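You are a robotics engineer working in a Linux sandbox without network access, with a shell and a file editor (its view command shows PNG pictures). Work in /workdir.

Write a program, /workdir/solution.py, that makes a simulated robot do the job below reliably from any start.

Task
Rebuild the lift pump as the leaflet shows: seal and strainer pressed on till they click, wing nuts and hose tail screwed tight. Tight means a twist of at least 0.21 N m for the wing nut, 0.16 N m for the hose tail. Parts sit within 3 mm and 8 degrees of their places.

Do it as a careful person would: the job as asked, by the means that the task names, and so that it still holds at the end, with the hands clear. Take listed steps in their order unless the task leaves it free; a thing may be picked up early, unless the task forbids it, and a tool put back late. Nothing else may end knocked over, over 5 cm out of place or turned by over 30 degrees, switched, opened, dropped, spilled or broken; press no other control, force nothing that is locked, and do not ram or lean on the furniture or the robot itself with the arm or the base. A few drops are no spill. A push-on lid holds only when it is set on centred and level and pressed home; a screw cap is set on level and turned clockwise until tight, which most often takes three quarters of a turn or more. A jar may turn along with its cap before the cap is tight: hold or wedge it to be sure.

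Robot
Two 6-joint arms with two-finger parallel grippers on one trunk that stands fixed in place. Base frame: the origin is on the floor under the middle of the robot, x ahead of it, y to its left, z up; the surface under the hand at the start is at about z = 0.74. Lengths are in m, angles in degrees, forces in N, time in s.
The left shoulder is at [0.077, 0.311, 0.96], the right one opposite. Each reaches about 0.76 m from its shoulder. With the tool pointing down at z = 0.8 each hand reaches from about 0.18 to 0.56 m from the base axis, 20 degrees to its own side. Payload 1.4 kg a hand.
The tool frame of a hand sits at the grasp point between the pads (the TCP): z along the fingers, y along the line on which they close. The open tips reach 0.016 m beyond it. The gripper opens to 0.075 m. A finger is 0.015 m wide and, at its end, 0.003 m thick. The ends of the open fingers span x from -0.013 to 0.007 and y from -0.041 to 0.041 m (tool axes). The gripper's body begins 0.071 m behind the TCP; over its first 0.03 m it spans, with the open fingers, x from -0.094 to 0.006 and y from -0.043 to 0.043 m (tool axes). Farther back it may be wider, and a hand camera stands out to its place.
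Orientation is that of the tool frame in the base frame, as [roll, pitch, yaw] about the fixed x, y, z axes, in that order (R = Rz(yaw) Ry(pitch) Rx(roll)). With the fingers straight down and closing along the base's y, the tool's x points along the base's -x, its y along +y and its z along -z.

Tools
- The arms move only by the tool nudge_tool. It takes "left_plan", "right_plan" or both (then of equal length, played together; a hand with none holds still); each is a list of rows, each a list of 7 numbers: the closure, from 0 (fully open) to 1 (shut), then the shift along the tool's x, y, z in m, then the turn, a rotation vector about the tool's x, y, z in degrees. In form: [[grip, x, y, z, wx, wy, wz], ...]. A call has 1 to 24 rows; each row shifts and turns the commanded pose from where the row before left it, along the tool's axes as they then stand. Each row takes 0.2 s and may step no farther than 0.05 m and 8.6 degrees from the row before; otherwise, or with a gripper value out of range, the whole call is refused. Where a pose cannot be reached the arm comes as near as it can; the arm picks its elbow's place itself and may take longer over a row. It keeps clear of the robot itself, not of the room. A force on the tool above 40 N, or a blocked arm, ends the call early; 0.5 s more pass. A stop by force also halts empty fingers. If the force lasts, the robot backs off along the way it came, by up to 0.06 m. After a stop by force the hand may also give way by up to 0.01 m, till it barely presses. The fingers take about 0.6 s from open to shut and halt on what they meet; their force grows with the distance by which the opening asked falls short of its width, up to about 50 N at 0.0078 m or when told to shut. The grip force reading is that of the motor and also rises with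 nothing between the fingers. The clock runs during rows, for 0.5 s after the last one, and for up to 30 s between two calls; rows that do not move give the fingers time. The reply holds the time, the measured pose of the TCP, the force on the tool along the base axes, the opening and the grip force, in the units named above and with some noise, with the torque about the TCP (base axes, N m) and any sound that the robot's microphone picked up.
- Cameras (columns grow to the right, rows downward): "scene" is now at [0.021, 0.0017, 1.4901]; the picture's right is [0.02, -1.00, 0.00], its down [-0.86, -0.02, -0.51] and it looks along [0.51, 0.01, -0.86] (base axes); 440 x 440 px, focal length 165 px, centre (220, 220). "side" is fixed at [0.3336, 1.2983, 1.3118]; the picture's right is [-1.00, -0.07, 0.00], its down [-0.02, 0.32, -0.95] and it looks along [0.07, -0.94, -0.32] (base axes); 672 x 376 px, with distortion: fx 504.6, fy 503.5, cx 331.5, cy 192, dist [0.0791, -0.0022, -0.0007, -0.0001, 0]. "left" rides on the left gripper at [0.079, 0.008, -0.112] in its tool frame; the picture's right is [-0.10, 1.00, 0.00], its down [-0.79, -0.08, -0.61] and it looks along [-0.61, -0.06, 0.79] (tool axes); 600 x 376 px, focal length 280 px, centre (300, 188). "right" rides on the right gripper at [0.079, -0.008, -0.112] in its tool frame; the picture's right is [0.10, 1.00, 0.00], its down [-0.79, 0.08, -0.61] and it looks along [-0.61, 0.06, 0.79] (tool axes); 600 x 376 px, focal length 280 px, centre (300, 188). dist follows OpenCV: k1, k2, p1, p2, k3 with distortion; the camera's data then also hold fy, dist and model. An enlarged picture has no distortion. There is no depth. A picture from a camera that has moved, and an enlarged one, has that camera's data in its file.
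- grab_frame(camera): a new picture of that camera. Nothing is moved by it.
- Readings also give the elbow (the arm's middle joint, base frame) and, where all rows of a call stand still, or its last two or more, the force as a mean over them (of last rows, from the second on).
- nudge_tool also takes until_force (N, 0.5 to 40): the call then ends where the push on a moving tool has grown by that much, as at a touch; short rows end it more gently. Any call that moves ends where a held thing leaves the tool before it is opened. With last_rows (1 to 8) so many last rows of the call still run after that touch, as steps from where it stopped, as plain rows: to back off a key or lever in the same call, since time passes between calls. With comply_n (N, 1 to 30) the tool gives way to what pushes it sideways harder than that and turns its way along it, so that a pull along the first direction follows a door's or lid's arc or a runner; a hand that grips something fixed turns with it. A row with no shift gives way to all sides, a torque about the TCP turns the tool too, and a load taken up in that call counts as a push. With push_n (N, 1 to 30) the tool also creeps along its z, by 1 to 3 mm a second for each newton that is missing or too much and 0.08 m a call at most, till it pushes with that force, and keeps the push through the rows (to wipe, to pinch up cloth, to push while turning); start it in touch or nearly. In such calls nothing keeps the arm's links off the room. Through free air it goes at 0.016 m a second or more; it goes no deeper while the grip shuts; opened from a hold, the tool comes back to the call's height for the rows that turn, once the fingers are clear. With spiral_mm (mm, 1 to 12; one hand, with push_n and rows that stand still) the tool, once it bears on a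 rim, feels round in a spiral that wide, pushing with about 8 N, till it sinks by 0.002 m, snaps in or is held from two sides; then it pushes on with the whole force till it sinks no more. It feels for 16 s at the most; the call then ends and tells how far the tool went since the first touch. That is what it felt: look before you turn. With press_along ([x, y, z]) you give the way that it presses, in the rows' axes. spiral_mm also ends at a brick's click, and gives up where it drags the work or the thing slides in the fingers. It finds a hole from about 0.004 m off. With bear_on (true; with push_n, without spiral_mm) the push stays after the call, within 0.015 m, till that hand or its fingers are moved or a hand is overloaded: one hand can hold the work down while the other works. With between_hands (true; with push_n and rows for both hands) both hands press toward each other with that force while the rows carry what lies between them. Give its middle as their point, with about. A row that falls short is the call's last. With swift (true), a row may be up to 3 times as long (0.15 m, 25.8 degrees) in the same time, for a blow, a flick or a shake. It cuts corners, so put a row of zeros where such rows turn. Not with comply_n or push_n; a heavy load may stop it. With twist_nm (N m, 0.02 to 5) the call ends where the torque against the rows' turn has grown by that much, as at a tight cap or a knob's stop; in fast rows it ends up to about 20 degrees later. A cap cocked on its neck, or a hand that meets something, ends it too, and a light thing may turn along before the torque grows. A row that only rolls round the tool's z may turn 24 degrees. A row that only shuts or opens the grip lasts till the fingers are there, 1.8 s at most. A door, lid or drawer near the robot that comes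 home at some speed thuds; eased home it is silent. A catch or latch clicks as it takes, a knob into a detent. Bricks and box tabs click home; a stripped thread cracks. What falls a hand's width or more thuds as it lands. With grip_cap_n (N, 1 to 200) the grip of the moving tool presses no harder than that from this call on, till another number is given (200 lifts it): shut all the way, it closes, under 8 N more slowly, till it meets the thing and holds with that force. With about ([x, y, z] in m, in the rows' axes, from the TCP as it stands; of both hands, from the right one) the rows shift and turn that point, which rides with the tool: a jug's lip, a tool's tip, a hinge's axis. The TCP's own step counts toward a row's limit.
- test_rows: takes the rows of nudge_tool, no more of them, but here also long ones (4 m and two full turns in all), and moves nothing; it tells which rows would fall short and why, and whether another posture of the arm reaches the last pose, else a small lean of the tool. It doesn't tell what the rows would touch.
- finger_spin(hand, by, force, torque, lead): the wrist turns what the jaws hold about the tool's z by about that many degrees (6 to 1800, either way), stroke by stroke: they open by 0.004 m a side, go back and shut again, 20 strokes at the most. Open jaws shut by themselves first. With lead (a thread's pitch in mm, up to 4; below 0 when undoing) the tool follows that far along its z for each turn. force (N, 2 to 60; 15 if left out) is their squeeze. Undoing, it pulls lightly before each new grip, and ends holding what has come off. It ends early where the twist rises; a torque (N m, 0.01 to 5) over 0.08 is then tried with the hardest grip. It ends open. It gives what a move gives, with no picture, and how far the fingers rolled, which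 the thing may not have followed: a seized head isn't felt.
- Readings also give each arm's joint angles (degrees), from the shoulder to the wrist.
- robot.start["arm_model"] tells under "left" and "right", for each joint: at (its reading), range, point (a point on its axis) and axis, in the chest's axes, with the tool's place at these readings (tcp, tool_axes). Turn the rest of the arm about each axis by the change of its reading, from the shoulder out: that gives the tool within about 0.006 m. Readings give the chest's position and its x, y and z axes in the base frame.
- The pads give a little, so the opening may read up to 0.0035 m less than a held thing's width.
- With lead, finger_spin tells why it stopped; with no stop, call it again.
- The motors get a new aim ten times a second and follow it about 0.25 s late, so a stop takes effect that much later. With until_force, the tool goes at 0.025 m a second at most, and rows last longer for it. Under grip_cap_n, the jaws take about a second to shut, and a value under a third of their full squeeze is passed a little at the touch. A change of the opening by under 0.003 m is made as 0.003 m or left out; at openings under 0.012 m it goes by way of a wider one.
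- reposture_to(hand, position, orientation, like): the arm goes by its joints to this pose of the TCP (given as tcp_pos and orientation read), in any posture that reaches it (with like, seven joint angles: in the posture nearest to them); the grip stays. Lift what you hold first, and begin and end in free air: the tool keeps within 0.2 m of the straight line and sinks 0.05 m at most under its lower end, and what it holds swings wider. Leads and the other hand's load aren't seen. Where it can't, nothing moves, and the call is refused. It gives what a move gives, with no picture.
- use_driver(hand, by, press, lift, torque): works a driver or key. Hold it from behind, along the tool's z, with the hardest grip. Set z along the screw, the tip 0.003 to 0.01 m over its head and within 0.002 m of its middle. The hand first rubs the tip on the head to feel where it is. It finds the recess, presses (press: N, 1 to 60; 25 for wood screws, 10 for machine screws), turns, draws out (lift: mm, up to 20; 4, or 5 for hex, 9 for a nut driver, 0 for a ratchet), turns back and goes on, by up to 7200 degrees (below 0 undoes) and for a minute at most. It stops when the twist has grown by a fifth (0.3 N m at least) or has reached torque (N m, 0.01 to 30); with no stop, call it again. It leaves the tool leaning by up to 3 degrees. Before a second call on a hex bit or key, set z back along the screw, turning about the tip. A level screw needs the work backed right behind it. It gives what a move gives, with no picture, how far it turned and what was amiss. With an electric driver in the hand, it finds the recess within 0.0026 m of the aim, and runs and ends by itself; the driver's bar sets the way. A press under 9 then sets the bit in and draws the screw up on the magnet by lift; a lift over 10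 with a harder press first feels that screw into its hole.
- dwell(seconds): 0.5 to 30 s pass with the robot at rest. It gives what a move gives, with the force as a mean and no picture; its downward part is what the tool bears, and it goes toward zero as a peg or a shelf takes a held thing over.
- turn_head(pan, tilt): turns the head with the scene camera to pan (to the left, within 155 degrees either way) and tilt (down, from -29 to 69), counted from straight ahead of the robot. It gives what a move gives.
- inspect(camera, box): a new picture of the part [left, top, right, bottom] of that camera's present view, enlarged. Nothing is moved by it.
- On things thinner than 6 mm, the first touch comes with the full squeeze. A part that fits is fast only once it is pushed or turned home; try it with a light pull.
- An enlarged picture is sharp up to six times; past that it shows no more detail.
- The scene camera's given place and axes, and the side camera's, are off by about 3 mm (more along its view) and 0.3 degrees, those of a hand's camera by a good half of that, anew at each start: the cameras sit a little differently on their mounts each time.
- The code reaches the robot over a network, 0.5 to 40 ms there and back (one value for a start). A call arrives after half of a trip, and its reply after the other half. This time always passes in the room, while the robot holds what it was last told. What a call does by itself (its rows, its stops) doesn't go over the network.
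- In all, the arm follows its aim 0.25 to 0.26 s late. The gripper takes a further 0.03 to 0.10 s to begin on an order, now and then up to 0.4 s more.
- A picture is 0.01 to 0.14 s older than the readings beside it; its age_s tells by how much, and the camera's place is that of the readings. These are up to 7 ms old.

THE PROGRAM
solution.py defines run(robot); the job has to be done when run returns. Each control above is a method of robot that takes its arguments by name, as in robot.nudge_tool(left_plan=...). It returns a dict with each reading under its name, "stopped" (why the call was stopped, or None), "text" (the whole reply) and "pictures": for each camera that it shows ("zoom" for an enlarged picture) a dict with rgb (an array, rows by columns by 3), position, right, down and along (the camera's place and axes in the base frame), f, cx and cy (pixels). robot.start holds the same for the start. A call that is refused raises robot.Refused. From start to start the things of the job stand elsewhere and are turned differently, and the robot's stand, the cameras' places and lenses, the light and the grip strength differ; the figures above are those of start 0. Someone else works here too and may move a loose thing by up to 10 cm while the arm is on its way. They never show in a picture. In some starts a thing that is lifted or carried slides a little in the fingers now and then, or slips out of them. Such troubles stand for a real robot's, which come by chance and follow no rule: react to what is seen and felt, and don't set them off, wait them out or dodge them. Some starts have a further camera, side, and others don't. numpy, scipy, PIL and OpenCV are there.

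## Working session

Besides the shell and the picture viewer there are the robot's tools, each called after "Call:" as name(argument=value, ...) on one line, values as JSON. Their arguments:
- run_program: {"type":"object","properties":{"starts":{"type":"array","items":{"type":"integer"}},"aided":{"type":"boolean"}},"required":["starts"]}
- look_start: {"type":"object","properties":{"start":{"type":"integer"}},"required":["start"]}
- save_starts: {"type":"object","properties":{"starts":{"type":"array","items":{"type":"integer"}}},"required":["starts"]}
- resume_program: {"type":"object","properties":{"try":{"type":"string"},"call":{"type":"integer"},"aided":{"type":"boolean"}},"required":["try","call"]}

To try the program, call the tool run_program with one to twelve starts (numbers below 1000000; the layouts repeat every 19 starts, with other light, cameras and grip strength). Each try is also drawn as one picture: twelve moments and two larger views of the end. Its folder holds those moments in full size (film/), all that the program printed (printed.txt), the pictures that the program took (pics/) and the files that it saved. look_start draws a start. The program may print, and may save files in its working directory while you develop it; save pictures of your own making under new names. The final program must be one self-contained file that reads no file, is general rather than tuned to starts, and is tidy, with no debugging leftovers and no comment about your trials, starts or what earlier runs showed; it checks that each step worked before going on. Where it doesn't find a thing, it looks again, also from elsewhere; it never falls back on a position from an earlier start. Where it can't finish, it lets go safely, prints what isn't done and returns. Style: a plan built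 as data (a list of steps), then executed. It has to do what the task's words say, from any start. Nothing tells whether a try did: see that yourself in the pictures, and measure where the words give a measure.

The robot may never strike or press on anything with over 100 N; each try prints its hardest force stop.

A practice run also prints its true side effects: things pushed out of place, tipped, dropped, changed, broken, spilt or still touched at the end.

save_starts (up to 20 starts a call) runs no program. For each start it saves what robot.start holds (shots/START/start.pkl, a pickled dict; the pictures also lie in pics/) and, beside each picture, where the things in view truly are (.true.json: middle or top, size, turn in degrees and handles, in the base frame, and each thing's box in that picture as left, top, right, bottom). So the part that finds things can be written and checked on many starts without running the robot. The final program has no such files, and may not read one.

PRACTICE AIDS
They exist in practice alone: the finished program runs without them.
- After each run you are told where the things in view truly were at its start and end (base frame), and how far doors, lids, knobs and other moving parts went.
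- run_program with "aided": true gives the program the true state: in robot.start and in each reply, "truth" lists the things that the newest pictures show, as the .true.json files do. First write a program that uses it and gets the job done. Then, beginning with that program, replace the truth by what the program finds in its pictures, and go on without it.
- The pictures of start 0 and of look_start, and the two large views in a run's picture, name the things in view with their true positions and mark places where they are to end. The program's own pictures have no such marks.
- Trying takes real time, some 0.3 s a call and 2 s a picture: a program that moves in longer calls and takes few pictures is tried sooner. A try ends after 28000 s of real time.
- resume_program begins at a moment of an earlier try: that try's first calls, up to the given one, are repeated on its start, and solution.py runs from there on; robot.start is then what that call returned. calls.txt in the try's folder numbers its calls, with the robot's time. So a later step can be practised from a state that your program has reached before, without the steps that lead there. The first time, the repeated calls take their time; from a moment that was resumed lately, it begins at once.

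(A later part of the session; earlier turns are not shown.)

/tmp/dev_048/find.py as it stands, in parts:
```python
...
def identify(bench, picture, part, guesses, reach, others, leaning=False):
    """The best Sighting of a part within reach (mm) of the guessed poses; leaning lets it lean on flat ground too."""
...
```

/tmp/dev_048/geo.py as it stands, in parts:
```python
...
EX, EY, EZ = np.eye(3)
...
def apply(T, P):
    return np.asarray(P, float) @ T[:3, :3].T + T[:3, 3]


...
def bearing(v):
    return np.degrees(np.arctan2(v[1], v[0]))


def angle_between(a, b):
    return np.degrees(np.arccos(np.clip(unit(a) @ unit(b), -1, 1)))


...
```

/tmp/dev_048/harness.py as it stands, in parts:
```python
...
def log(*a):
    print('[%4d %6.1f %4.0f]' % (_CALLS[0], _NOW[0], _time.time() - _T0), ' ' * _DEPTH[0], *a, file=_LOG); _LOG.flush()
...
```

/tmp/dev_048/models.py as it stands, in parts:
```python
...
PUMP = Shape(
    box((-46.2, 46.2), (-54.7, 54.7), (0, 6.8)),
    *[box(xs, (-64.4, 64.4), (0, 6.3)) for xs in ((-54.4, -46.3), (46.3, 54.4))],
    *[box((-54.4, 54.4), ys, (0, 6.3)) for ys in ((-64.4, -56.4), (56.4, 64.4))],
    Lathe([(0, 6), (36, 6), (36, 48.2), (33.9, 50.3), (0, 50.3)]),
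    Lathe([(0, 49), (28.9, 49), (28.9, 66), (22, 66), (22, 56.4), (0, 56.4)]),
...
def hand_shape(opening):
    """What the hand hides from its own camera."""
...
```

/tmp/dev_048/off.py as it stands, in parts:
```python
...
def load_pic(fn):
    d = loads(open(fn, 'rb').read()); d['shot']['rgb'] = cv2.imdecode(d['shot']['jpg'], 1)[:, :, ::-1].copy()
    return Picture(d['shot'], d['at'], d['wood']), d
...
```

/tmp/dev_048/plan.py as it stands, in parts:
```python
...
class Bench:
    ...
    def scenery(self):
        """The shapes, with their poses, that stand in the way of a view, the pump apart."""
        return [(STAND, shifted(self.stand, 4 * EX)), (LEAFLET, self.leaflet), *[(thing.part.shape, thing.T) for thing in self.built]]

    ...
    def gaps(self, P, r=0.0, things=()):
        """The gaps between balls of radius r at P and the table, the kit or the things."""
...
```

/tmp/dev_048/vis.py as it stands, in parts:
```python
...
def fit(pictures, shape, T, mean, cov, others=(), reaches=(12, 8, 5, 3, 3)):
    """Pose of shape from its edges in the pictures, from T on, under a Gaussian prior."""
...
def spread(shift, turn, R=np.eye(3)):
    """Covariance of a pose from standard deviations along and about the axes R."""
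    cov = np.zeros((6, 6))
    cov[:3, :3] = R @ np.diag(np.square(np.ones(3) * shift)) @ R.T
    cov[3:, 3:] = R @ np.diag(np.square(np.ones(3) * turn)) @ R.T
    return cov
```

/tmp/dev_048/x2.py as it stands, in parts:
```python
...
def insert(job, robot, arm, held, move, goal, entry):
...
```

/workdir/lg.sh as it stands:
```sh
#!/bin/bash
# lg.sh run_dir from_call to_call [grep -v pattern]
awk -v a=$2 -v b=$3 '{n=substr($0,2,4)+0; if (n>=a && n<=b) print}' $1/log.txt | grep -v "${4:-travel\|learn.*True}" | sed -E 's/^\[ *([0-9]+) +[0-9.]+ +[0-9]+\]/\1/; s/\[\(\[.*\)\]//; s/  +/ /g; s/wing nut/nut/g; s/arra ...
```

```bash
cd /workdir; W=150 ./lg.sh runs/052_start133 182 800 "learn\|lag \|try \|torque grew\|thread z" | cut -c1-130 | awk '{ $1=$1; print }' | sed 's/on seat wing nut/seat/' | head -150
```

```text
182 on seat cover True 0.63 [ 0.11 -0.37 -0.36 0.35 -0.05 -0.08] .1] yaw 59 tilt 29 side -0 [] o034
182 STEP 4 nut again 0
182 LOCATE nut
183 travel right p [ 384.6 -245.4 854.3] yaw 9 tilt -0 side 0
187 sight True nut mid [ 378.6 -247.8 760.6] tilt 92 yaw 33 moved [ 1.14 1.33 -0.05 -14.89 32.27 -1.39] ['0.33/0.63/0.53', '0.40/0
187 choose ('right', 'p [ 380.4 -250. 771.9] yaw -58 tilt -22 side -2', 'w 29/45', ([-4.5, 0. , 10.5]), 'detour', '', 'c28 2.4s')
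188 travel right p [ 380.4 -250. 816.9] yaw -58 tilt -22 side -2
190 sight True nut mid [ 377.6 -250.3 760.7] tilt 92 yaw 33 moved [-1.04 -2.53 0.14 -0.4 1.15 0.05] ['0.34/0.78/0.65'] o036
190 choose ('right', 'p [ 379.6 -252.5 772. ] yaw -58 tilt -22 side -3', 'w 29/45', ([-4.5, 0. , 10.5]), 'detour', '', 'c29 0.4s')
190 TAKE nut mid [ 377.6 -250.3 760.7] tilt 92 yaw 33
193 sight True nut mid [ 378.6 -250.5 760.7] tilt 92 yaw 33 moved [ 1.01 -0.14 -0.06 -0.37 -0.06 -0.22] ['0.39/0.68/0.64'] o037
196 grip right 0.0 -> 28.7
198 held True nut 0.37 [ 1.37 0.02 0.42 -0.83 -1.15 -0.09] open 28.7 world nut mid [ 375.9 -251.4 798.7] tilt 91 yaw -148 [] o038
198 SET DOWN
198 travel right p [402.9 -26.7 796.5] yaw 43 tilt 55 side 0
206 set down nut mid [410. -20. 763.5] tilt 0 yaw -63
206 LOCATE nut
207 travel right p [403.2 -24.6 856.4] yaw 39 tilt 10 side 0
211 sight True nut mid [407.4 -22.2 763.5] tilt 0 yaw -63 moved [-2.59 -2.25 -0.05 -0.08 -0.32 0.54] ['0.37/0.41/0.42', '0.38/0.39
211 choose ('right', 'p [402.6 -24.7 771. ] yaw 27 tilt 20 side -0', 'w 29/45', ([-3.5, 0. , 6. ]), 'direct', '', 'c1 0.3s')
212 travel right p [402.6 -24.7 816. ] yaw 27 tilt 20 side -0
214 sight True nut mid [407.1 -22.1 763.3] tilt 0 yaw -63 moved [-0.33 0.09 -0.16 -0.33 0.48 -0.56] ['0.36/0.29/0.35'] o040
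214 choose ('right', 'p [402.4 -24.5 770.9] yaw 27 tilt 20 side -0', 'w 29/45', ([-3.5, 0. , 6. ]), 'direct', '', 'c1 0.3s')
214 TAKE nut mid [407.1 -22.1 763.3] tilt 0 yaw -63
217 sight True nut mid [407.1 -20.7 762.7] tilt 0 yaw -65 moved [ 0.11 1.47 -0.59 0.57 -0.62 -1.65] ['0.44/0.23/0.38'] o041
219 grip right 0.0 -> 28.7
221 held True nut 0.48 [ 0.33 0.15 0.51 0.06 -0.9 0.03] open 28.7 world nut mid [406.8 -21.5 801.1] tilt 1 yaw -63 [] o042
221 PUT ON
221 travel right p [498.6 -27.8 895.4] yaw 77 tilt 19 side 0
222 CHECK
224 on seat cover True 0.55 [-0.06 -0.24 -0.26 0.55 -0.17 0.14] 6.5] yaw 77 tilt 19 side 0 [] o043
226 held True nut 0.49 [ 0.11 0.03 -0.12 0.65 0.02 1.86] open 28.7 world nut mid [498.1 -24.4 888.5] tilt 0 yaw -15 [] o044
229 held True nut 0.48 [ 0.11 -0.02 -0.15 -0.03 0.12 -0.09] open 28.7 world nut mid [496.5 -25.6 855.6] tilt 1 yaw -14 [] o045
232 settle [-0.48 -0.52 -0.89 0.08 0. 0.04] tries 3
233 feel_in True [-0.51 0.13 -1.14] calls 1 F [1.4, -0.4, 2.3]
236 started True p [498.7 -27.5 855. ] yaw 78 tilt 19 side 0 -> p [494.7 -21.3 855.7] yaw -17 tilt 20 side 0 z 84.2
240 on seat nut True 0.36 [-0.02 -0.16 6.29 1. 0.41 73.01] .9] yaw -17 tilt 20 side 0 [] o046
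240 SCREW
241 travel right p [499.7 -27.5 888.2] yaw 92 tilt 30 side 0
246 on seat nut True 0.43 [ 0. 0.04 6.46 -0.04 -0.61 73.8 ] 3.2] yaw 92 tilt 30 side 0 [] o047
250 on seat nut True 0.36 [ -0.38 -0.07 6.14 0.6 0.9 133.51] . ] yaw 92 tilt 30 side -0 [] o048
254 on seat nut True 0.39 [-0.14 -0.05 5.99 -0.32 -0.34 51.4 ] .7] yaw 92 tilt 30 side -0 [] o049
258 on seat nut True 0.37 [ -0.21 -0.07 5.72 1.4 -0.18 139.19] . ] yaw 92 tilt 30 side -0 [] o050
262 on seat nut True 0.37 [-0.11 -0.07 5.64 -0.26 -0.46 51.41] .3] yaw 92 tilt 30 side -0 [] o051
266 on seat nut True 0.36 [ -0.18 -0.03 5.28 1.54 -0.82 133.45] .9] yaw 92 tilt 30 side -0 [] o052
270 on seat nut True 0.40 [-0.18 -0.01 5.05 -0.28 -0.36 51.6 ] .6] yaw 92 tilt 30 side -0 [] o053
274 on seat nut True 0.38 [ -0.19 -0.01 4.87 1.65 -0.97 139.96] .6] yaw 92 tilt 30 side -0 [] o054
278 on seat nut True 0.39 [-0.09 -0.12 4.53 -0.28 -0.52 51.51] .3] yaw 92 tilt 30 side -0 [] o055
282 on seat nut True 0.36 [ -0.17 -0.04 4.12 0.6 -0.04 134.32] .3] yaw 92 tilt 30 side -0 [] o056
286 on seat nut True 0.37 [-0.1 -0.13 4.08 -0.12 -0.52 50.91] .6] yaw 92 tilt 30 side -0 [] o057
290 on seat nut True 0.39 [ -0.16 -0.1 3.87 1.49 -0.98 139.57] .7] yaw 92 tilt 30 side -0 [] o058
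294 on seat nut True 0.37 [-0.11 0. 3.41 -0.52 -0.42 51.77] .3] yaw 92 tilt 30 side -0 [] o059
298 on seat nut True 0.37 [ -0.17 0.01 3.47 1.58 -0.73 132.55] .6] yaw 92 tilt 30 side -0 [] o060
302 on seat nut True 0.39 [-0.06 -0.09 3.1 -0.37 -0.62 51.98] .6] yaw 92 tilt 30 side -0 [] o061
306 on seat nut True 0.37 [ -0.05 0.02 3.25 1.7 -0.76 133.44] .9] yaw 92 tilt 30 side -0 [] o062
310 on seat nut True 0.38 [-0.11 -0.03 2.48 -0.41 -0.5 51.94] .7] yaw 92 tilt 30 side -0 [] o063
312 tighten 0
315 on seat nut True 0.38 [ -0.17 -0.12 2.37 0.2 -0.21 154.15] .8] yaw 92 tilt 30 side -0 [] o064
317 tighten 0
320 on seat nut True 0.43 [-0.06 0.03 1.96 -0.2 -0.76 62.51] .6] yaw 92 tilt 30 side -0 [] o065
322 tighten 0
325 on seat nut True 0.38 [ -0.62 -0.06 2.73 0.17 -0.45 153.02] .8] yaw 93 tilt 30 side -0 [] o066
327 tighten 0
330 on seat nut True 0.44 [-0.17 0.03 1.43 -0.66 -0.9 62.77] .6] yaw 92 tilt 30 side -0 [] o067
332 tighten 0
335 on seat nut True 0.43 [ -0.34 -0.1 1.45 0.8 -1.62 152.92] .1] yaw 92 tilt 30 side -0 [] o068
337 tighten 0
340 on seat nut True 0.45 [-0.32 0. 1.12 -0.46 -0.79 63.23] .9] yaw 92 tilt 30 side -0 [] o069
342 tighten 0
345 on seat nut True 0.41 [ -0.3 -0.25 1.1 -0.22 -0.82 171.39] .8] yaw 92 tilt 30 side -0 [] o070
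352 tighten 0.34008879647927404
355 on seat nut True 0.39 [ -0.37 -0.13 1.44 0.51 -0.67 157.44] 6.2] yaw 92 tilt 30 side 0 [] o071
366 tighten 0.2563364062664011
369 on seat nut True 0.40 [ 0.01 -0.1 0.83 0.78 -1.33 151.59] .1] yaw 93 tilt 30 side -0 [] o072
380 tighten 0.2718445596519467
383 on seat nut True 0.46 [ 0.13 -0.05 0.97 -1.22 -0.74 148.68] 8.6] yaw 34 tilt 31 side 1 [] o073
383 STEP 5 nut again 0
383 LOCATE nut
384 travel right p [546.2 -50. 846.4] yaw 6 tilt 30 side 0
388 sight True nut mid [583.2 -43.1 760.6] tilt 91 yaw -156 moved [-0.93 1.31 -3.84 14.45 26.6 -6.15] ['0.17/0.28/0.16', '0.38/0.5
388 choose ('right', 'p [578.5 -47.8 772.9] yaw 60 tilt 35 side -0', 'w 27/43', ([ 3, 0, 11]), 'detour', 'rough', 'c36 1.4s')
389 travel right p [578.5 -47.8 817.9] yaw 60 tilt 35 side -0
391 sight True nut mid [583.9 -42.5 760.3] tilt 91 yaw -157 moved [ 0.6 0.53 -0.26 -0.15 -0.89 -0.79] ['0.31/0.45/0.40'] o075
391 choose ('right', 'p [579.1 -47.2 772.5] yaw 60 tilt 35 side -0', 'w 27/43', ([ 3, 0, 11]), 'detour', 'rough', 'c36 1.1s')
391 TAKE nut mid [583.9 -42.5 760.3] tilt 91 yaw -157
394 sight True nut mid [584.1 -42.9 760.6] tilt 90 yaw -157 moved [ 0.25 -0.43 0.1 1.38 -0.52 -0.05] ['0.39/0.26/0.36'] o076
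396 grip right 0.0 -> 26.1
398 held True nut 0.51 [-0.87 0.14 -1.45 0.04 -1.04 0.41] open 26.1 world nut mid [582.9 -42.9 797.9] tilt 90 yaw -157 [] o077
398 SET DOWN
398 travel right p [406.9 -24.7 797.4] yaw 73 tilt 30 side -0
399 <nudge_tool {}> heard: thud | stopped in row 11 (right hand): the held thing left the tool; the commanded pose is now the meas
399 !! run Stopped stopped in row 11 (right hand): the held thing left the tool; the commanded pose is now the measured one
399 RECOVER
403 STEP 5 nut again 1
403 LOCATE nut
404 travel right p [ 597.2 -174.4 833.7] yaw 13 tilt 30 side 0
407 sight True nut mid [ 638.1 -166. 746.2] tilt 118 yaw 55 moved [ 0.75 0.42 -2.2 0.63 -8.17 10.97] ['0.50/0.54/0.52', '0.51/0.53
407 choose ('right', 'p [ 632.4 -167.8 755.8] yaw -0 tilt 35 side 0', 'w 28/44', ([ 0. , 0. , 13.5]), 'detour', 'rough', 'c47 1.1s
408 travel right p [ 632.4 -167.8 800.8] yaw -0 tilt 35 side 0
410 sight True nut mid [ 639.2 -165.8 746. ] tilt 118 yaw 55 moved [ 1.22 0.3 -0.25 -0.87 0.15 -0.4 ] ['0.41/0.57/0.47'] o079
410 choose ('right', 'p [ 633.5 -167.7 755.6] yaw -0 tilt 35 side -0', 'w 28/44', ([ 0. , 0. , 13.5]), 'detour', 'rough', 'c46 1.2
410 TAKE nut mid [ 639.2 -165.8 746. ] tilt 118 yaw 55
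413 sight True nut mid [ 639.2 -165.3 745.7] tilt 117 yaw 54 moved [-0.04 0.71 -0.4 -1.49 -0.33 -0.68] ['0.53/0.26/0.42'] o080
416 grip right 0.0 -> 28.1
418 held True nut 0.47 [ 3.26 0.44 1.44 2.25 -9.75 -0.13] open 28.1 world nut mid [ 638.4 -165.9 782.3] tilt 109 yaw 54 [] o081
418 SET DOWN
418 travel right p [402.6 -59.9 795.6] yaw -17 tilt 50 side 0
426 set down nut mid [410. -60. 761.] tilt 90 yaw 41
426 LOCATE nut
427 travel right p [416.8 -55.9 854.1] yaw 15 tilt -0 side 0
431 sight True nut mid [407.1 -60. 760.9] tilt 90 yaw 40 moved [-2.76 0.13 -0.06 -1.03 1.89 -0.89] ['0.42/0.76/0.73', '0.42/0.77/0
431 choose ('right', 'p [409.1 -61.7 772.2] yaw -50 tilt -20 side -2', 'w 29/45', ([-4.5, 0. , 10.5]), 'detour', '', 'c28 0.5s')
432 travel right p [409.1 -61.7 817.2] yaw -50 tilt -20 side -2
434 sight True nut mid [406.4 -61.6 760.9] tilt 92 yaw 41 moved [-0.9 -1.85 0.27 4.54 -2.87 1.55] ['0.32/0.70/0.57'] o083
434 choose ('right', 'p [407.9 -64.2 772.2] yaw -49 tilt -22 side 3', 'w 29/45', ([-4.5, 0. , 10.5]), 'detour', '', 'c30 0.4s')
434 TAKE nut mid [406.4 -61.6 760.9] tilt 92 yaw 41
437 sight True nut mid [407.1 -61.5 759.3] tilt 92 yaw 40 moved [ 0.76 0.22 -1.54 -2.09 2.81 -0.65] ['0.38/0.66/0.61'] o084
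440 grip right 0.0 -> 28.7
442 held True nut 0.39 [ 0.74 0.11 1.8 2.91 -1.3 0.76] open 28.7 world nut mid [406.4 -60.4 796.9] tilt 91 yaw -139 [] o085
442 SET DOWN
442 travel right p [401.9 52.2 796.8] yaw 43 tilt 55 side 0
451 set down nut mid [410. 60. 763.5] tilt 0 yaw -33
451 LOCATE nut
452 travel right p [393. 43.5 853.7] yaw 46 tilt 20 side 0
456 sight True nut mid [406.2 58.3 763.3] tilt 0 yaw -31 moved [-3.75 -1.71 -0.17 -0.04 -0.33 1.98] ['0.45/0.34/0.44', '0.45/0.31/
456 choose ('left', 'p [402.2 60.7 769.8] yaw -31 tilt 30 side 0', 'w 14/30', ([ 1, 0, 11]), 'direct', '', 'c4 0.4s')
457 travel left p [402.2 60.7 814.8] yaw -31 tilt 30 side 0
460 sight True nut mid [407.1 57. 763.3] tilt 1 yaw -31 moved [ 0.82 -1.43 -0.05 -0.6 0.43 -0.69] ['0.30/0.38/0.37'] o087
460 choose ('left', 'p [403.1 59.5 769.8] yaw -31 tilt 30 side -1', 'w 14/30', ([ 1, 0, 11]), 'direct', '', 'c4 0.5s')
460 TAKE nut mid [407.1 57. 763.3] tilt 1 yaw -31
463 sight True nut mid [407.7 56.7 763.3] tilt 1 yaw -31 moved [ 0.69 -0.36 0.02 -0.36 -0.3 0.23] ['0.34/0.24/0.31'] o088
465 grip left 0.0 -> 12.8
467 held True nut 0.37 [ 3.26 -0.27 0.46 0.3 -3.41 0.8 ] open 12.8 world nut mid [407.2 57.9 800.2] tilt 4 yaw -32 [] o089
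467 PUT ON
467 travel left p [536.9 43.3 879.8] yaw -3 tilt 27 side -0
470 held True nut 0.47 [ 0.35 0.11 -0.43 0.45 3.19 0.86] open 12.8 world nut mid [535.4 41.7 864.8] tilt 4 yaw -5 [] o090
473 held True nut 0.45 [ 0.08 0.01 -0.15 -0.06 0.04 0.11] open 12.8 world nut mid [538.1 45.5 854.9] tilt 1 yaw -4 [] o091
476 settle [-0.18 0.23 0.02 -0.07 -0.15 -0.21] tries 3
477 feel_in True [ 0.65 0.2 -1.85] calls 1 F [0.3, -1.3, 3.5]
480 started True p [536.5 43.2 855.3] yaw -2 tilt 30 side -0 -> p [538.9 45.5 855.9] yaw -68 tilt 30 side 0 z 84.1
484 on seat nut True 0.43 [-0.08 -0.16 6.61 1.69 0.32 93.08] .6] yaw -68 tilt 29 side 0 [] o092
484 SCREW
485 travel left p [532.9 41. 888.8] yaw 22 tilt 40 side 0
490 on seat nut True 0.32 [ 0.19 -0.33 7.19 -0.64 -1.11 93.85] .5] yaw 22 tilt 41 side -0 [] o093
494 on seat nut True 0.34 [-0. 0.09 6.52 -0.83 -0.98 -0.86] 2.4] yaw 22 tilt 40 side 0 [] o094
498 on seat nut True 0.29 [ 0.18 -0.28 6.66 -0.86 -0.87 88.24] 2.2] yaw 22 tilt 40 side 0 [] o095
502 on seat nut True 0.36 [ 0.06 -0.12 6.03 -0.87 -0.93 0.59] 1.4] yaw 22 tilt 40 side 0 [] o096
506 on seat nut True 0.31 [ 0.13 -0.34 5.23 -0.55 -1.14 90.2 ] 0.3] yaw 22 tilt 40 side 0 [] o097
510 on seat nut True 0.32 [ 0.1 -0.31 5.34 -1.1 0.01 -0.88] 1.6] yaw 22 tilt 40 side 0 [] o098
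514 on seat nut True 0.32 [ 0.05 -0.14 5.33 -0.38 -1.2 86.35] .9] yaw 22 tilt 40 side -0 [] o099
```

```bash
cd /workdir; W=190 ./lg.sh runs/052_start133 570 680 "learn\|try \|thread z" | cut -c1-150 | awk '{ $1=$1; print }' | sed 's/on seat nut/seat/; s/<nudge_tool//' | cut -c1-120| head -90
```

```text
571 lag 0.21 twist 0.00 open 12.8 wring -0.18
571 tighten 0
574 seat True 0.33 [ 0.05 -0.21 2.02 0.93 0.23 112.81] .4] yaw 22 tilt 41 side -0 [] o113
576 lag 0.30 twist 0.07 open 28.4 wring -0.16
576 tighten 0
579 seat True 0.34 [-0.01 -0.07 1.28 -1.28 -0.59 2.23] 6. ] yaw 21 tilt 40 side 0 [] o114
581 lag 0.29 twist 0.12 open 12.8 wring -0.16
581 tighten 0
584 seat True 0.33 [ 0.05 -0.29 1.49 1.07 0.17 112.89] 6.1] yaw 22 tilt 41 side 0 [] o115
586 lag 0.18 twist 0.11 open 28.4 wring -0.19
586 tighten 0
589 seat True 0.32 [-0.16 0.54 0.82 -1.27 -0.74 2.41] 6.4] yaw 22 tilt 41 side 0 [] o116
591  {'twist_nm': 0.15, 'swift': True}> stopped in row 5 (left hand): the torque grew by the amount asked; the commanded
591 !! run Stopped stopped in row 5 (left hand): the torque grew by the amount asked; the commanded pose is now the meas
592 lag 1.59 twist 0.25 open 12.0 wring 0.13
593 lag 2.01 twist 0.21 open 12.0 wring 0.23
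594 lag 2.12 twist 0.20 open 12.0 wring 0.25
595 lag 2.04 twist 0.52 open 12.0 wring 0.23
596 lag 2.46 twist 0.29 open 12.0 wring 0.33
597 lag 2.40 twist 0.52 open 12.0 wring 0.31
598 lag 2.46 twist 0.31 open 12.1 wring 0.33
599 lag 2.86 twist 0.37 open 12.1 wring 0.42
600 lag 0.73 twist 0.13 open 12.0 wring -0.06
601 lag 0.70 twist 0.03 open 42.0 wring -0.07
602 tighten 0.41544724373903075
605 seat True 0.31 [ -0. -0.11 0.41 0.09 0.55 126.58] 6.4] yaw 22 tilt 40 side 0 [] o117
607 lag 1.36 twist 0.21 open 12.6 wring 0.08
608 lag 1.47 twist 0.19 open 12.6 wring 0.11
609 lag 1.36 twist 0.26 open 12.8 wring 0.08
610 lag 1.23 twist 0.21 open 12.8 wring 0.05
611 lag 1.28 twist 0.14 open 12.6 wring 0.06
612 lag 0.70 twist 0.07 open 12.6 wring -0.07
613 lag 0.40 twist 0.06 open 12.4 wring -0.14
614 lag 0.17 twist 0.00 open 12.2 wring -0.19
615 lag 0.16 twist -0.02 open 12.2 wring -0.19
616 lag 0.18 twist 0.02 open 42.2 wring -0.19
616 tighten 0.10638064683201906
619 seat True 0.32 [ -0. -0.21 1.04 -1.03 -0.19 125.87] .6] yaw 22 tilt 40 side -0 [] o118
621  {'twist_nm': 0.15, 'swift': True}> stopped in row 4 (left hand): the torque grew by the amount asked; the commanded
621 !! run Stopped stopped in row 4 (left hand): the torque grew by the amount asked; the commanded pose is now the meas
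622 lag -0.13 twist 0.05 open 2.7 wring -0.26
623 lag -0.08 twist 0.00 open 41.8 wring -0.25
624 tighten 0
627 seat True 0.32 [ -0.08 0.04 1. -1. -0.02 124.48] 5.4] yaw 22 tilt 40 side 0 [] o119
629 lag 0.25 twist 0.07 open 0.0 wring -0.17
629 tighten 0
632 seat True 0.34 [ -0.1 0.05 1.26 -0.88 0.14 125.23] .5] yaw 22 tilt 40 side -0 [] o120
634  {'twist_nm': 0.15, 'swift': True}> stopped in row 3 (left hand): the torque grew by the amount asked; the commanded
634 !! run Stopped stopped in row 3 (left hand): the torque grew by the amount asked; the commanded pose is now the meas
635 lag 0.83 twist 0.19 open 2.7 wring -0.04
636 lag 1.95 twist 0.39 open 2.9 wring 0.22
637 lag 2.03 twist 0.22 open 2.6 wring 0.23
638  {}> stopped in row 1 (left hand): the held thing left the tool; the commanded pose is now the measured one
638 !! run Stopped stopped in row 1 (left hand): the held thing left the tool; the commanded pose is now the measured on
639 lag 0.00 twist 0.01 open 0.0 wring -0.23
640 lag 0.05 twist -0.03 open 41.5 wring -0.22
641 tighten 0.23411461713782816
644 seat True 0.34 [ -0.03 -0.07 0.93 -0.94 -0.07 126.39] 5.5] yaw 22 tilt 40 side 0 [] o121
646  {'twist_nm': 0.15, 'swift': True}> stopped in row 2 (left hand): the torque grew by the amount asked; the commanded
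646 !! run Stopped stopped in row 2 (left hand): the torque grew by the amount asked; the commanded pose is now the meas
647 lag 1.46 twist 0.21 open 12.5 wring 0.10
648 lag 1.58 twist 0.25 open 12.6 wring 0.13
649 lag 1.44 twist 0.13 open 12.6 wring 0.10
650 lag 1.06 twist 0.18 open 12.6 wring 0.01
651 lag 1.30 twist 0.10 open 12.6 wring 0.07
652 lag 0.18 twist 0.02 open 12.5 wring -0.18
653 lag 0.06 twist -0.09 open 12.1 wring -0.21
654 lag 0.36 twist -0.03 open 11.9 wring -0.14
655 lag 0.77 twist 0.16 open 11.9 wring -0.05
656 lag 1.43 twist 0.31 open 12.0 wring 0.10
657 lag 1.64 twist 0.41 open 12.0 wring 0.14
658 lag 2.04 twist 0.39 open 12.0 wring 0.23
659 lag 0.65 twist 0.15 open 12.0 wring -0.08
660 lag 0.59 twist -0.01 open 42.0 wring -0.09
661 tighten 0.23113941831976728
664 seat True 0.27 [ 0.09 -0.24 1.11 0.58 0.19 108.79] 6.8] yaw 22 tilt 40 side 0 [] o122
666  {'twist_nm': 0.15, 'swift': True}> stopped in row 2 (left hand): the torque grew by the amount asked; the commanded
666 !! run Stopped stopped in row 2 (left hand): the torque grew by the amount asked; the commanded pose is now the meas
667 lag 1.56 twist 0.13 open 27.8 wring 0.13
668 lag 1.28 twist -0.01 open 27.3 wring 0.06
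669 lag 0.60 twist -0.09 open 26.6 wring -0.09
670 lag 0.07 twist -0.17 open 26.6 wring -0.21
671 lag 0.41 twist -0.04 open 41.6 wring -0.13
672 tighten 0.12839868434630555
675 seat True 0.28 [ -0.15 -0.04 0.53 -2.62 -0.65 123.62] 7.1] yaw 22 tilt 40 side 0 [] o123
677  {'twist_nm': 0.15, 'swift': True}> stopped in row 4 (left hand): the torque grew by the amount asked; the commanded
677 !! run Stopped stopped in row 4 (left hand): the torque grew by the amount asked; the commanded pose is now the meas
678 lag 0.02 twist -0.10 open 2.7 wring -0.22
679 lag 0.01 twist -0.06 open 41.8 wring -0.22
680 tighten 0
```

```bash
cd /workdir; W=190 ./lg.sh runs/052_start133 1345 1420 "learn\|try \|thread z\|!! run" | cut -c1-150 | awk '{ $1=$1; print }' | sed 's/on seat nut/seat/; s/<nudge_tool//' | cut -c1-120| head -70; grep -h "passed its limit" runs/04[46]_*/log.txt runs/052_*/log.txt | grep -c "!!"
```

```text
1347 seat True 0.37 [ -0.39 0.29 3.45 0.06 -0.26 110.85] .4] yaw 77 tilt 10 side -0 [] o210
1351 seat True 0.40 [ 0.17 0.08 3.26 0.67 -0.08 110.39] .7] yaw 77 tilt 10 side -0 [] o211
1355 seat True 0.38 [ 0.12 0.06 2.71 0.52 -0.14 110.73] .9] yaw 77 tilt 10 side -0 [] o212
1357 lag 0.69 twist 0.06 open 28.5 wring -0.05
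1357 tighten 0
1360 seat True 0.42 [ -0.02 0.25 2.07 -0.05 -0.87 122.75] .2] yaw 77 tilt 10 side -0 [] o213
1362  {'twist_nm': 0.15, 'swift': True}> stopped in row 20 (left hand): the torque grew by the amount asked; the command
1363 lag 1.56 twist 0.27 open 28.4 wring 0.10
1364 lag 2.47 twist 0.41 open 28.3 wring 0.26
1365 lag 3.48 twist 0.50 open 28.2 wring 0.44
1366 lag 0.21 twist 0.14 open 28.3 wring -0.14
1367  {}> stopped in row 1 (left hand): the force on the tool passed its limit at 40 N (the readings are from after the 
1367 RECOVER
1372 STEP 6 nut again 1
1373 travel left p [441.7 55.2 938.9] yaw -33 tilt 20 side 0
1376 seat True 0.32 [ 0.17 0.08 1.24 0.33 -0.47 130.58] 2] yaw -33 tilt 20 side -0 [] o214
1376 SCREW
1377 travel left p [458.8 41. 883.3] yaw 37 tilt 20 side 0
1382 seat True 0.38 [ -0.07 -0.24 0.72 -0.92 -1.29 133.07] 4.1] yaw 37 tilt 20 side 0 [] o215
1384 lag 0.40 twist 0.09 open 28.5 wring -0.11
1384 tighten 0
1387 seat True 0.38 [-0.18 0.29 1.49 0.55 -0.66 -5.99] 6.7] yaw 37 tilt 20 side 0 [] o216
1389 lag 0.48 twist 0.10 open 12.6 wring -0.10
1389 tighten 0
1392 seat True 0.41 [-0.1 0.17 0.97 -0.46 -0.76 77.15] 6.1] yaw 37 tilt 20 side 0 [] o217
1394  {'twist_nm': 0.15, 'swift': True}> stopped in row 6 (left hand): the torque grew by the amount asked; the commande
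1395 lag 1.64 twist 0.31 open 28.5 wring 0.12
1396 lag 2.26 twist 0.33 open 28.5 wring 0.23
1397 lag 2.19 twist 0.42 open 28.5 wring 0.22
1398 lag 2.56 twist 0.43 open 28.5 wring 0.29
1399 lag 2.74 twist 0.46 open 28.5 wring 0.32
1400 lag 2.90 twist 0.42 open 28.5 wring 0.35
1401 lag 0.01 twist -0.06 open 28.5 wring -0.18
1402 lag -0.14 twist -0.05 open 42.5 wring -0.21
1403 tighten 0.3517040144487153
1406 seat True 0.31 [-0.18 0.28 0.93 -1.42 -1.73 22.39] 6.2] yaw 38 tilt 20 side 0 [] o218
1408 lag 1.18 twist 0.19 open 12.8 wring 0.03
1409 lag 0.65 twist 0.11 open 12.6 wring -0.07
1410 lag 0.37 twist 0.05 open 12.5 wring -0.12
1411 lag 0.53 twist 0.02 open 12.4 wring -0.09
1412 lag 0.03 twist 0.02 open 12.1 wring -0.18
1413 lag 0.79 twist 0.16 open 12.0 wring -0.04
1414 lag 2.17 twist 0.25 open 11.9 wring 0.22
1415 lag 2.80 twist 0.28 open 12.0 wring 0.33
1416 lag 0.34 twist 0.04 open 12.0 wring -0.12
1417 lag 0.06 twist 0.01 open 42.0 wring -0.18
1417 tighten 0.3341303700849931
1420 seat True 0.35 [ 0.02 0.18 0.89 0.43 -0.46 20.3 ] 8.4] yaw -2 tilt 20 side 0 [] o219
1420 STEP 7 strainer again 0
1420 LOCATE strainer
7
```

```bash
cd /workdir; cat > t70.py <<'E'
import glob,re,collections
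n=0
for f in sorted(glob.glob('runs/04[4-9]_*/log.txt')+glob.glob('runs/05*_*/log.txt')):
    for l in open(f):
        if 'sight True' in l:
            n+=1
            m=re.findall(r"'([-\d.]+)/([-\d.]+)/([-\d.]+)'",l)
            b=max(m,key=lambda x:float(x[2]))
            if float(b[1])<0.12: print(f[5:17],' '.join(l.split())[:100],b)
print(n)
E
python3 t70.py | cut -c1-170 | tail -40; sed -n 1,185p dev/models.py | grep -n "class Grasp" ; grep -n "class Grasp" -A32 dev/models.py | cut -c1-170
```

```text
045_start104 [ 929 1211.9 1372] sight True wing nut mid [ 331. -284.6 746.4] tilt 117 yaw 70 moved [-0.07 -0.57 0 ('0.43', '0.07', '0.28')
045_start104 [ 945 1229.7 1386] sight True wing nut mid [ 419.5 -117.4 760. ] tilt 117 yaw 31 moved [ 0.76 -1.35  ('0.33', '0.05', '0.16')
045_start104 [ 948 1232.4 1389] sight True wing nut mid [ 419.6 -117.1 760.1] tilt 117 yaw 31 moved [ 0.17 0.36 0 ('0.46', '0.03', '0.28')
045_start104 [1002 1296.5 1450] sight True wing nut mid [ 416.4 -118.7 760.2] tilt 117 yaw 31 moved [ 0.3 -0.16 - ('0.32', '0.04', '0.14')
045_start104 [1005 1299.3 1453] sight True wing nut mid [ 416.8 -119.7 759.8] tilt 117 yaw 31 moved [ 0.39 -0.94  ('0.44', '0.03', '0.26')
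045_start104 [1106 1426.0 1561] sight True wing nut mid [ 418.9 -119.5 760. ] tilt 117 yaw -148 moved [ 0.81 -1.0 ('0.31', '0.05', '0.15')
045_start104 [1109 1428.8 1564] sight True wing nut mid [ 418.7 -119.5 759.8] tilt 117 yaw -148 moved [-0.21 0.01 ('0.45', '0.03', '0.26')
045_start104 [1193 1539.3 1660] sight True wing nut mid [ 419.4 -118.9 760. ] tilt 117 yaw 33 moved [ 0.11 -1.21  ('0.34', '0.08', '0.18')
045_start104 [1196 1542.0 1662] sight True wing nut mid [ 420.3 -119.2 759.8] tilt 117 yaw 33 moved [ 0.99 -0.26  ('0.44', '0.03', '0.26')
045_start104 [1236 1589.3 1709] sight True wing nut mid [ 424.5 -113.1 759.7] tilt 117 yaw 35 moved [ 0.19 -1.2 - ('0.30', '0.10', '0.17')
045_start104 [1239 1592.1 1711] sight True wing nut mid [ 424.9 -112.8 759.6] tilt 117 yaw 35 moved [ 0.44 0.37 - ('0.43', '0.07', '0.28')
045_start106 [ 915 1316.3 1721] sight True wing nut mid [ 407.6 -118. 760.3] tilt 117 yaw -90 moved [ 0.63 -0.06  ('0.41', '0.00', '0.22')
045_start110 [ 114 164.0 348] sight True wing nut mid [ 629.5 -245.2 759.9] tilt 91 yaw -77 moved [ 0.95 0.8 0.19 ('0.40', '0.00', '0.24')
045_start110 [ 173 243.4 468] sight True wing nut mid [ 664.8 -228.5 760.1] tilt 119 yaw 120 moved [ 1.97 2.04 -1 ('0.38', '0.02', '0.21')
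045_start110 [ 195 271.8 510] sight True wing nut mid [ 655.8 -227.2 760.2] tilt 91 yaw 115 moved [ 0.44 1.35 -0. ('0.39', '0.00', '0.24')
045_start112 [ 184 293.9 485] sight True wing nut mid [442. -68.8 760.6] tilt 91 yaw -26 moved [ 0.26 -0.42 0.28  ('0.37', '0.06', '0.24')
045_start113 [ 201 311.4 547] sight True wing nut mid [ 332.2 -169.3 760.5] tilt 117 yaw 10 moved [ 0.41 -0.94 0. ('0.33', '0.06', '0.17')
045_start113 [ 204 314.1 550] sight True wing nut mid [ 332.4 -169.5 760.7] tilt 117 yaw 10 moved [ 0.29 -0.16 0. ('0.43', '0.04', '0.25')
045_start96/ [ 734 1098.3 1184] sight True wing nut mid [481.8 -88.2 760.3] tilt 117 yaw 171 moved [ 0.66 -0.5 0. ('0.41', '0.10', '0.29')
045_start96/ [ 851 1253.0 1339] sight True wing nut mid [482.1 -92.8 760.5] tilt 117 yaw -10 moved [ 0.28 -0.7 0. ('0.40', '0.10', '0.28')
045_start97/ [ 549 821.2 1063] sight True wing nut mid [ 434.6 -342.2 746.4] tilt 90 yaw 16 moved [-0.18 2.42 -0. ('0.74', '0.04', '0.60')
045_start99/ [ 791 1116.0 1340] sight True wing nut mid [ 398.6 -354. 746. ] tilt 117 yaw 40 moved [-0.33 -0.05 0 ('0.43', '0.11', '0.30')
046_start114 [ 747 996.7 2317] sight True wing nut mid [403.9 -47.3 763.2] tilt 1 yaw -25 moved [-0.36 0.28 0.5 0 ('0.42', '0.04', '0.23')
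046_start122 [ 673 963.3 2150] sight True wing nut mid [ 384.4 -152.6 760.4] tilt 117 yaw -85 moved [ 0.46 -0.53  ('0.43', '0.00', '0.24')
046_start126 [ 626 798.8 1778] sight True wing nut mid [414.9 10.8 763.2] tilt 0 yaw 132 moved [ 0.15 0.28 -0.08  ('0.38', '0.10', '0.24')
046_start128 [ 193 234.0 582] sight True wing nut mid [608.8 -28.6 760.4] tilt 90 yaw -142 moved [-0.46 1.99 0.15 ('0.39', '0.01', '0.25')
046_start129 [ 220 269.4 659] sight True wing nut mid [ 452.4 -127.9 759.6] tilt 117 yaw 21 moved [-0.18 0.04 -0. ('0.46', '0.08', '0.32')
046_start129 [ 267 333.2 766] sight True wing nut mid [445.3 18.3 763.8] tilt 2 yaw 119 moved [-2.91 -1.35 0.04 - ('0.42', '0.00', '0.22')
046_start131 [ 482 685.8 1529] sight True wing nut mid [403.7 -52. 760.5] tilt 91 yaw -124 moved [ 0.06 0.66 -0.1 ('0.38', '0.10', '0.25')
052_start133 [1247 1591.5 3743] sight True wing nut mid [438.7 15.1 760.6] tilt 89 yaw 155 moved [ 0.58 0.03 -0.0 ('0.32', '0.00', '0.18')
052_start136 [ 454 603.4 1559] sight True wing nut mid [404. 17.1 764. ] tilt 0 yaw 88 moved [ 0.81 -0.45 -0.03 - ('0.43', '0.10', '0.28')
052_start144 [ 409 562.0 1354] sight True wing nut mid [412.8 111.5 764.4] tilt 1 yaw 1 moved [ 0.21 -1.77 0.39 0 ('0.42', '0.02', '0.23')
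052_start148 [ 240 296.0 732] sight True wing nut mid [444.7 17.2 763.8] tilt 1 yaw 110 moved [-0.29 -0.1 0.16 0. ('0.42', '0.08', '0.27')
052_start148 [ 502 630.3 1699] sight True wing nut mid [445.7 -36. 763.6] tilt 0 yaw 58 moved [-1.35 -0.92 0.17 0 ('0.44', '0.08', '0.30')
052_start150 [ 953 1528.6 2911] sight True hose tail mid [ 245.1 -188.4 762.2] tilt 109 yaw -90 moved [ -0.09 -12 ('0.49', '0.01', '0.24')
052_start150 [1067 1786.2 3164] sight True hose tail mid [ 248.4 -186.9 768. ] tilt 92 yaw -90 moved [ 4.31 -6.07 ('0.44', '0.00', '0.08')
052_start150 [1171 2016.0 3375] sight True hose tail mid [ 248.1 -189.1 767.7] tilt 92 yaw -90 moved [ 4.01 -7.47 ('0.48', '0.00', '0.12')
052_start150 [1186 2037.5 3392] sight True hose tail mid [ 248.7 -190.5 768.3] tilt 91 yaw -90 moved [ 0.53 -1.41 ('0.48', '0.00', '0.10')
052_start150 [1372 2486.4 3855] sight True hose tail mid [441.1 137.7 772.4] tilt 149 yaw 2 moved [ 45.22 -41.67  ('0.64', '0.10', '0.32')
3207
103:class Grasp:
103:class Grasp:
104-    """The tool's pose in a part's frame when the pinch lies on the pads at x, so deep behind their tips.
105-
106-    margin: how far both contacts are from the pads' edges.
107-    """
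108-
109-    def __init__(self, part, pinch, width, contact, x, depth):
110-        self.part, self.width, self.contact = part, width, contact
111-        self.T, self.spot = pinch @ pose((-x, 0, depth - 16)), np.array([x, 0, 16 - depth])
112-        dx, _, dz = contact @ pinch[:3, :3]
113-        self.margin = min(depth - abs(dz), 6.5 - x - abs(dx), 0.75 * (x + 7 + 0.8 * depth - abs(dx - 0.8 * dz)))
114-
115-    def fits(self):
116-        balls = hand_balls(self.width + 2)
117-        return (self.part.shape.distance(apply(self.T, balls[:, :3])) - balls[:, 3]).min() > 0.5
118-
119-
120-def across(width, height, yaws=(0,), at=(0, 0), contact=0 * EX):
121-    return [(pose((at[0], at[1], height)) @ spin(yaw), width, contact) for yaw in yaws]
122-
123-
124-WING = [(5.2, 2.7), (12.6, 6.4), (14.4, 12.6), (13.4, 18.9), (8.7, 19), (4.8, 8)]
125-BARBS = [(7, 13), (7, 18.5), (8, 18.5), (7, 24.2), (8, 24.2), (7, 29.8), (8, 29.8), (7, 35.5)]
126-BLACK, GREY = ((-0.14, 0.3), (0.055, 0.06), (-4, -0.7)), ((-0.14, 0.3), (0.055, 0.06), (-1.3, 4))
127-RED, GREEN = ((0.63, 0.06), (0.12, 0.08), (-4, 4)), ((-0.76, -0.22), (0.14, 0.1), (-4, 4))
128-YELLOW, BRASS = ((0.02, -0.75), (0.07, 0.25), (-4, 4)), ((0.15, -0.7), (0.1, 0.22), (-4, 4))
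129-
130-SEAL = Part('seal', [Lathe([(4.25, 0), (10, 0), (10, 2.65), (10, 4.74), (10, 7.5), (5, 7.5), (4.25, 6.75)])],
131-            BLACK, 15, across(20, 5.5), [(0, 0, 40), (90, 0, 8)])
132-IMPELLER = Part('impeller', [tube(4.22, 20, 0, 2.25), tube(4.22, 8, 1, 15), box((-4, 4), (-4.9, -2.87), (1, 14.999)), *vanes()],
133-                GREY, 360, across(16, 13.5, range(0, 360, 15)), [(0, 0, 20)])
134-GASKET = Part('gasket', [tube(22, 29, 0, 3.5), *ears(10, 3.5)],
135-              RED, 120, across(16, 3, (-110, -90, -70, 70, 90, 110), (0, -STUD_CIRCLE)), [(0, 0, 15)])
```

```bash
cd /workdir; cp -r dev /tmp/dev_052; grep -n "^def fit" -A45 dev/vis.py | cut -c1-170; cat > t71.py <<'E'
import sys; sys.path.insert(0,'/workdir/dev')
from off import *
for fn in sorted(glob.glob('runs/052_start147/o0[2-5]*_sightgasket.pkl'))[3:]:
    p,d=load_pic(fn); e=d['extra']
    if not e: continue
    bench,part=e['bench'],e['part']
    others=[(hand_shape(e['opening']),e['tool']),*bench.scenery(),(PUMP,bench.board)]
    s=identify(bench,p,part,[e['T']],10,others)
    T=s.T
    r=fit([p],part.shape,T,T,spread(10,15),others,(14,12,10,8,5,3,3))
    f=lambda T:'%s tilt %.0f yaw %.0f'%(apply(T,part.middle).round(1),angle_between(T[:3,2],EZ),bearing(T[:3,0]))
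    sup=[t for t in bench.loose if t.part is not part]
    print(fn[18:22],'%.2f/%.2f'%(s.share,s.overlap),f(T),'| %.2f'%r.share,f(r.T), '%.1f %.1f'%(bench.gaps(apply(r.T,part.points[::3])).min(),bench.gaps(apply(r.T,part.points[::3]),things=sup).min()))
E
OMP_NUM_THREADS=1 python3 t71.py
```

```text
149:def fit(pictures, shape, T, mean, cov, others=(), reaches=(12, 8, 5, 3, 3)):
150-    """Pose of shape from its edges in the pictures, from T on, under a Gaussian prior."""
151-    prior = np.linalg.inv(cov)
152-    info, share, count = np.zeros((6, 6)), 0.0, 0
153-    for reach in reaches:
154-        seen = []
155-        for picture in pictures:
156-            P, n = picture.outline(shape, T, others)
157-            if len(P):
158-                uv = picture.project(apply(T, P))
159-                offset, strength = picture.edges_near(uv, n, reach)
160-                seen.append((picture, P, n, (uv * n).sum(1)[:, None] + offset, strength))
161-        count = sum(len(s[1]) for s in seen)
162-        if count < 12:
163-            return Fit(mean)
164-        for width in np.array([0.6, 0.45, 0.33, 0.25]) * reach:
165-            info, pull, agree = np.zeros((6, 6)), np.zeros(6), 0.0
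166-            for picture, P, n, target, strength in seen:
167-                X = apply(T, P)
168-                miss = target - (picture.project(X) * n).sum(1)[:, None]
169-                weight = np.tanh(strength / 2) ** 2 / (1 + (miss / width) ** 2) ** 2
170-                best = weight.argmax(1)[:, None]
171-                miss, weight = np.take_along_axis(miss, best, 1)[:, 0], np.take_along_axis(weight, best, 1)[:, 0]
172-                C = picture.local(X)
173-                g = (picture.f / C[:, 2:] * np.c_[n, -(n * C[:, :2]).sum(1) / C[:, 2]]) @ picture.at[:3, :3].T
174-                J = np.c_[g, np.radians(np.cross(X - T[:3, 3], g))]
175-                trust = 1 / (1.0 + len(P) / 100)
176-                info += trust * (J.T * weight) @ J
177-                pull += trust * (J.T * weight) @ miss
178-                agree += weight.sum()
179-            T = moved(T, np.linalg.solve(info + prior, pull + prior @ gap(T, mean)))
180-            share = agree / count
181-    return Fit(T, info, share, count)
182-
183-
184-def spread(shift, turn, R=np.eye(3)):
185-    """Covariance of a pose from standard deviations along and about the axes R."""
186-    cov = np.zeros((6, 6))
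187-    cov[:3, :3] = R @ np.diag(np.square(np.ones(3) * shift)) @ R.T
188-    cov[3:, 3:] = R @ np.diag(np.square(np.ones(3) * turn)) @ R.T
189-    return cov
o025 0.36/0.41 [553.8  43.2 765.4] tilt 11 yaw 73 | 0.39 [553.8  43.3 766.9] tilt 13 yaw 73 0.9 -4.3
o027 0.19/0.41 [552.7  50.2 769.3] tilt 16 yaw 64 | 0.28 [556.7  40.2 765.3] tilt 18 yaw 64 -3.0 -3.0
o028 0.61/0.54 [560.6  44.3 767. ] tilt 14 yaw 65 | 0.62 [560.5  44.3 767.4] tilt 15 yaw 65 0.8 -4.0
o030 0.00/0.00 [560.7  44.1 767.8] tilt 17 yaw 65 | 0.59 [560.4  43.8 767.6] tilt 17 yaw 65 -0.6 -2.7
o031 0.00/0.00 [560.7  44.1 767.8] tilt 17 yaw 65 | 0.63 [560.5  43.7 767.8] tilt 17 yaw 65 0.1 -2.7
o032 0.60/0.56 [560.6  44.  766.7] tilt 14 yaw 65 | 0.61 [560.5  44.  767.1] tilt 14 yaw 65 0.6 -4.0
o037 0.35/0.45 [562.4  44.3 766.5] tilt 14 yaw 72 | 0.39 [562.3  44.4 768.3] tilt 16 yaw 71 0.6 -2.3
o038 0.31/0.39 [563.1  43.4 768.7] tilt 20 yaw 71 | 0.35 [562.5  44.5 769.5] tilt 19 yaw 71 -0.2 -0.2
o039 0.28/0.41 [564.5  41.8 768.2] tilt 18 yaw 71 | 0.32 [562.5  44.7 769.6] tilt 19 yaw 73 -0.5 -0.5
o040 0.00/0.00 [564.7  41.5 768.1] tilt 18 yaw 71 | 0.39 [560.6  44.9 771.4] tilt 16 yaw 75 2.2 1.8
o041 0.00/0.00 [564.7  41.5 768.1] tilt 18 yaw 71 | 0.41 [562.4  43.2 769.2] tilt 17 yaw 76 1.7 -1.0
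o042 0.36/0.45 [562.3  44.4 767.8] tilt 15 yaw 72 | 0.36 [562.3  44.4 768.4] tilt 16 yaw 72 1.1 -2.0
o044 0.00/0.00 [562.1  44.6 769.6] tilt 19 yaw 70 | 0.40 [560.9  44.3 769.8] tilt 19 yaw 72 0.8 0.8
o045 0.00/0.00 [562.1  44.6 769.6] tilt 19 yaw 70 | 0.45 [559.9  44.3 770.8] tilt 19 yaw 72 1.4 1.4
o046 0.37/0.47 [562.1  44.6 768.4] tilt 17 yaw 71 | 0.37 [562.1  44.6 768.3] tilt 17 yaw 71 0.0 -2.0
o047 0.15/0.23 [565.7  32.8 762.1] tilt 2 yaw 58 | 0.15 [565.6  33.1 763. ] tilt 3 yaw 58 1.1 -1.2
o048 0.16/0.22 [565.8  33.7 762.5] tilt 2 yaw 59 | 0.17 [565.4  34.3 763.5] tilt 2 yaw 58 1.6 -1.2
o049 0.27/0.43 [562.7  43.6 762.9] tilt 2 yaw 59 | 0.26 [563.1  44.1 767. ] tilt 5 yaw 60 4.0 -1.1
o050 0.14/0.27 [561.5  39.7 761.8] tilt 1 yaw 59 | 0.17 [561.2  37.5 760.6] tilt 1 yaw 60 -1.4 -1.4
o051 0.12/0.29 [556.2  48.3 761.9] tilt 3 yaw 57 | 0.14 [555.6  44.5 759.1] tilt 1 yaw 56 -3.0 -3.0
o052 0.27/0.46 [562.7  43.8 764.2] tilt 2 yaw 60 | 0.30 [562.8  44.  767.9] tilt 6 yaw 61 3.6 -1.5
o053 0.14/0.23 [564.5  36.6 762.8] tilt 4 yaw 60 | 0.15 [564.1  37.8 764.3] tilt 5 yaw 61 0.1 -1.2
o054 0.14/0.26 [565.   35.6 763. ] tilt 3 yaw 58 | 0.16 [565.6  34.1 762.8] tilt 6 yaw 58 0.5 -1.2
o055 0.27/0.43 [562.6  43.2 762.7] tilt 3 yaw 59 | 0.29 [563.   43.9 767.7] tilt 8 yaw 59 4.7 -1.3
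o056 0.15/0.16 [563.   26.2 764.7] tilt 1 yaw 60 | 0.16 [562.9  24.8 764.2] tilt 1 yaw 61 -1.1 -1.1
o057 0.16/0.15 [562.3  27.6 765.9] tilt 2 yaw 59 | 0.19 [562.3  26.5 764.8] tilt 2 yaw 59 0.3 0.3
o058 0.24/0.46 [562.7  43.5 763.6] tilt 3 yaw 60 | 0.32 [563.1  43.7 768.5] tilt 10 yaw 61 3.0 -1.2
o059 0.14/0.31 [561.   42.6 764.4] tilt 8 yaw 76 | 0.21 [561.2  36.8 760.3] tilt 12 yaw 78 -4.1 -4.1
```

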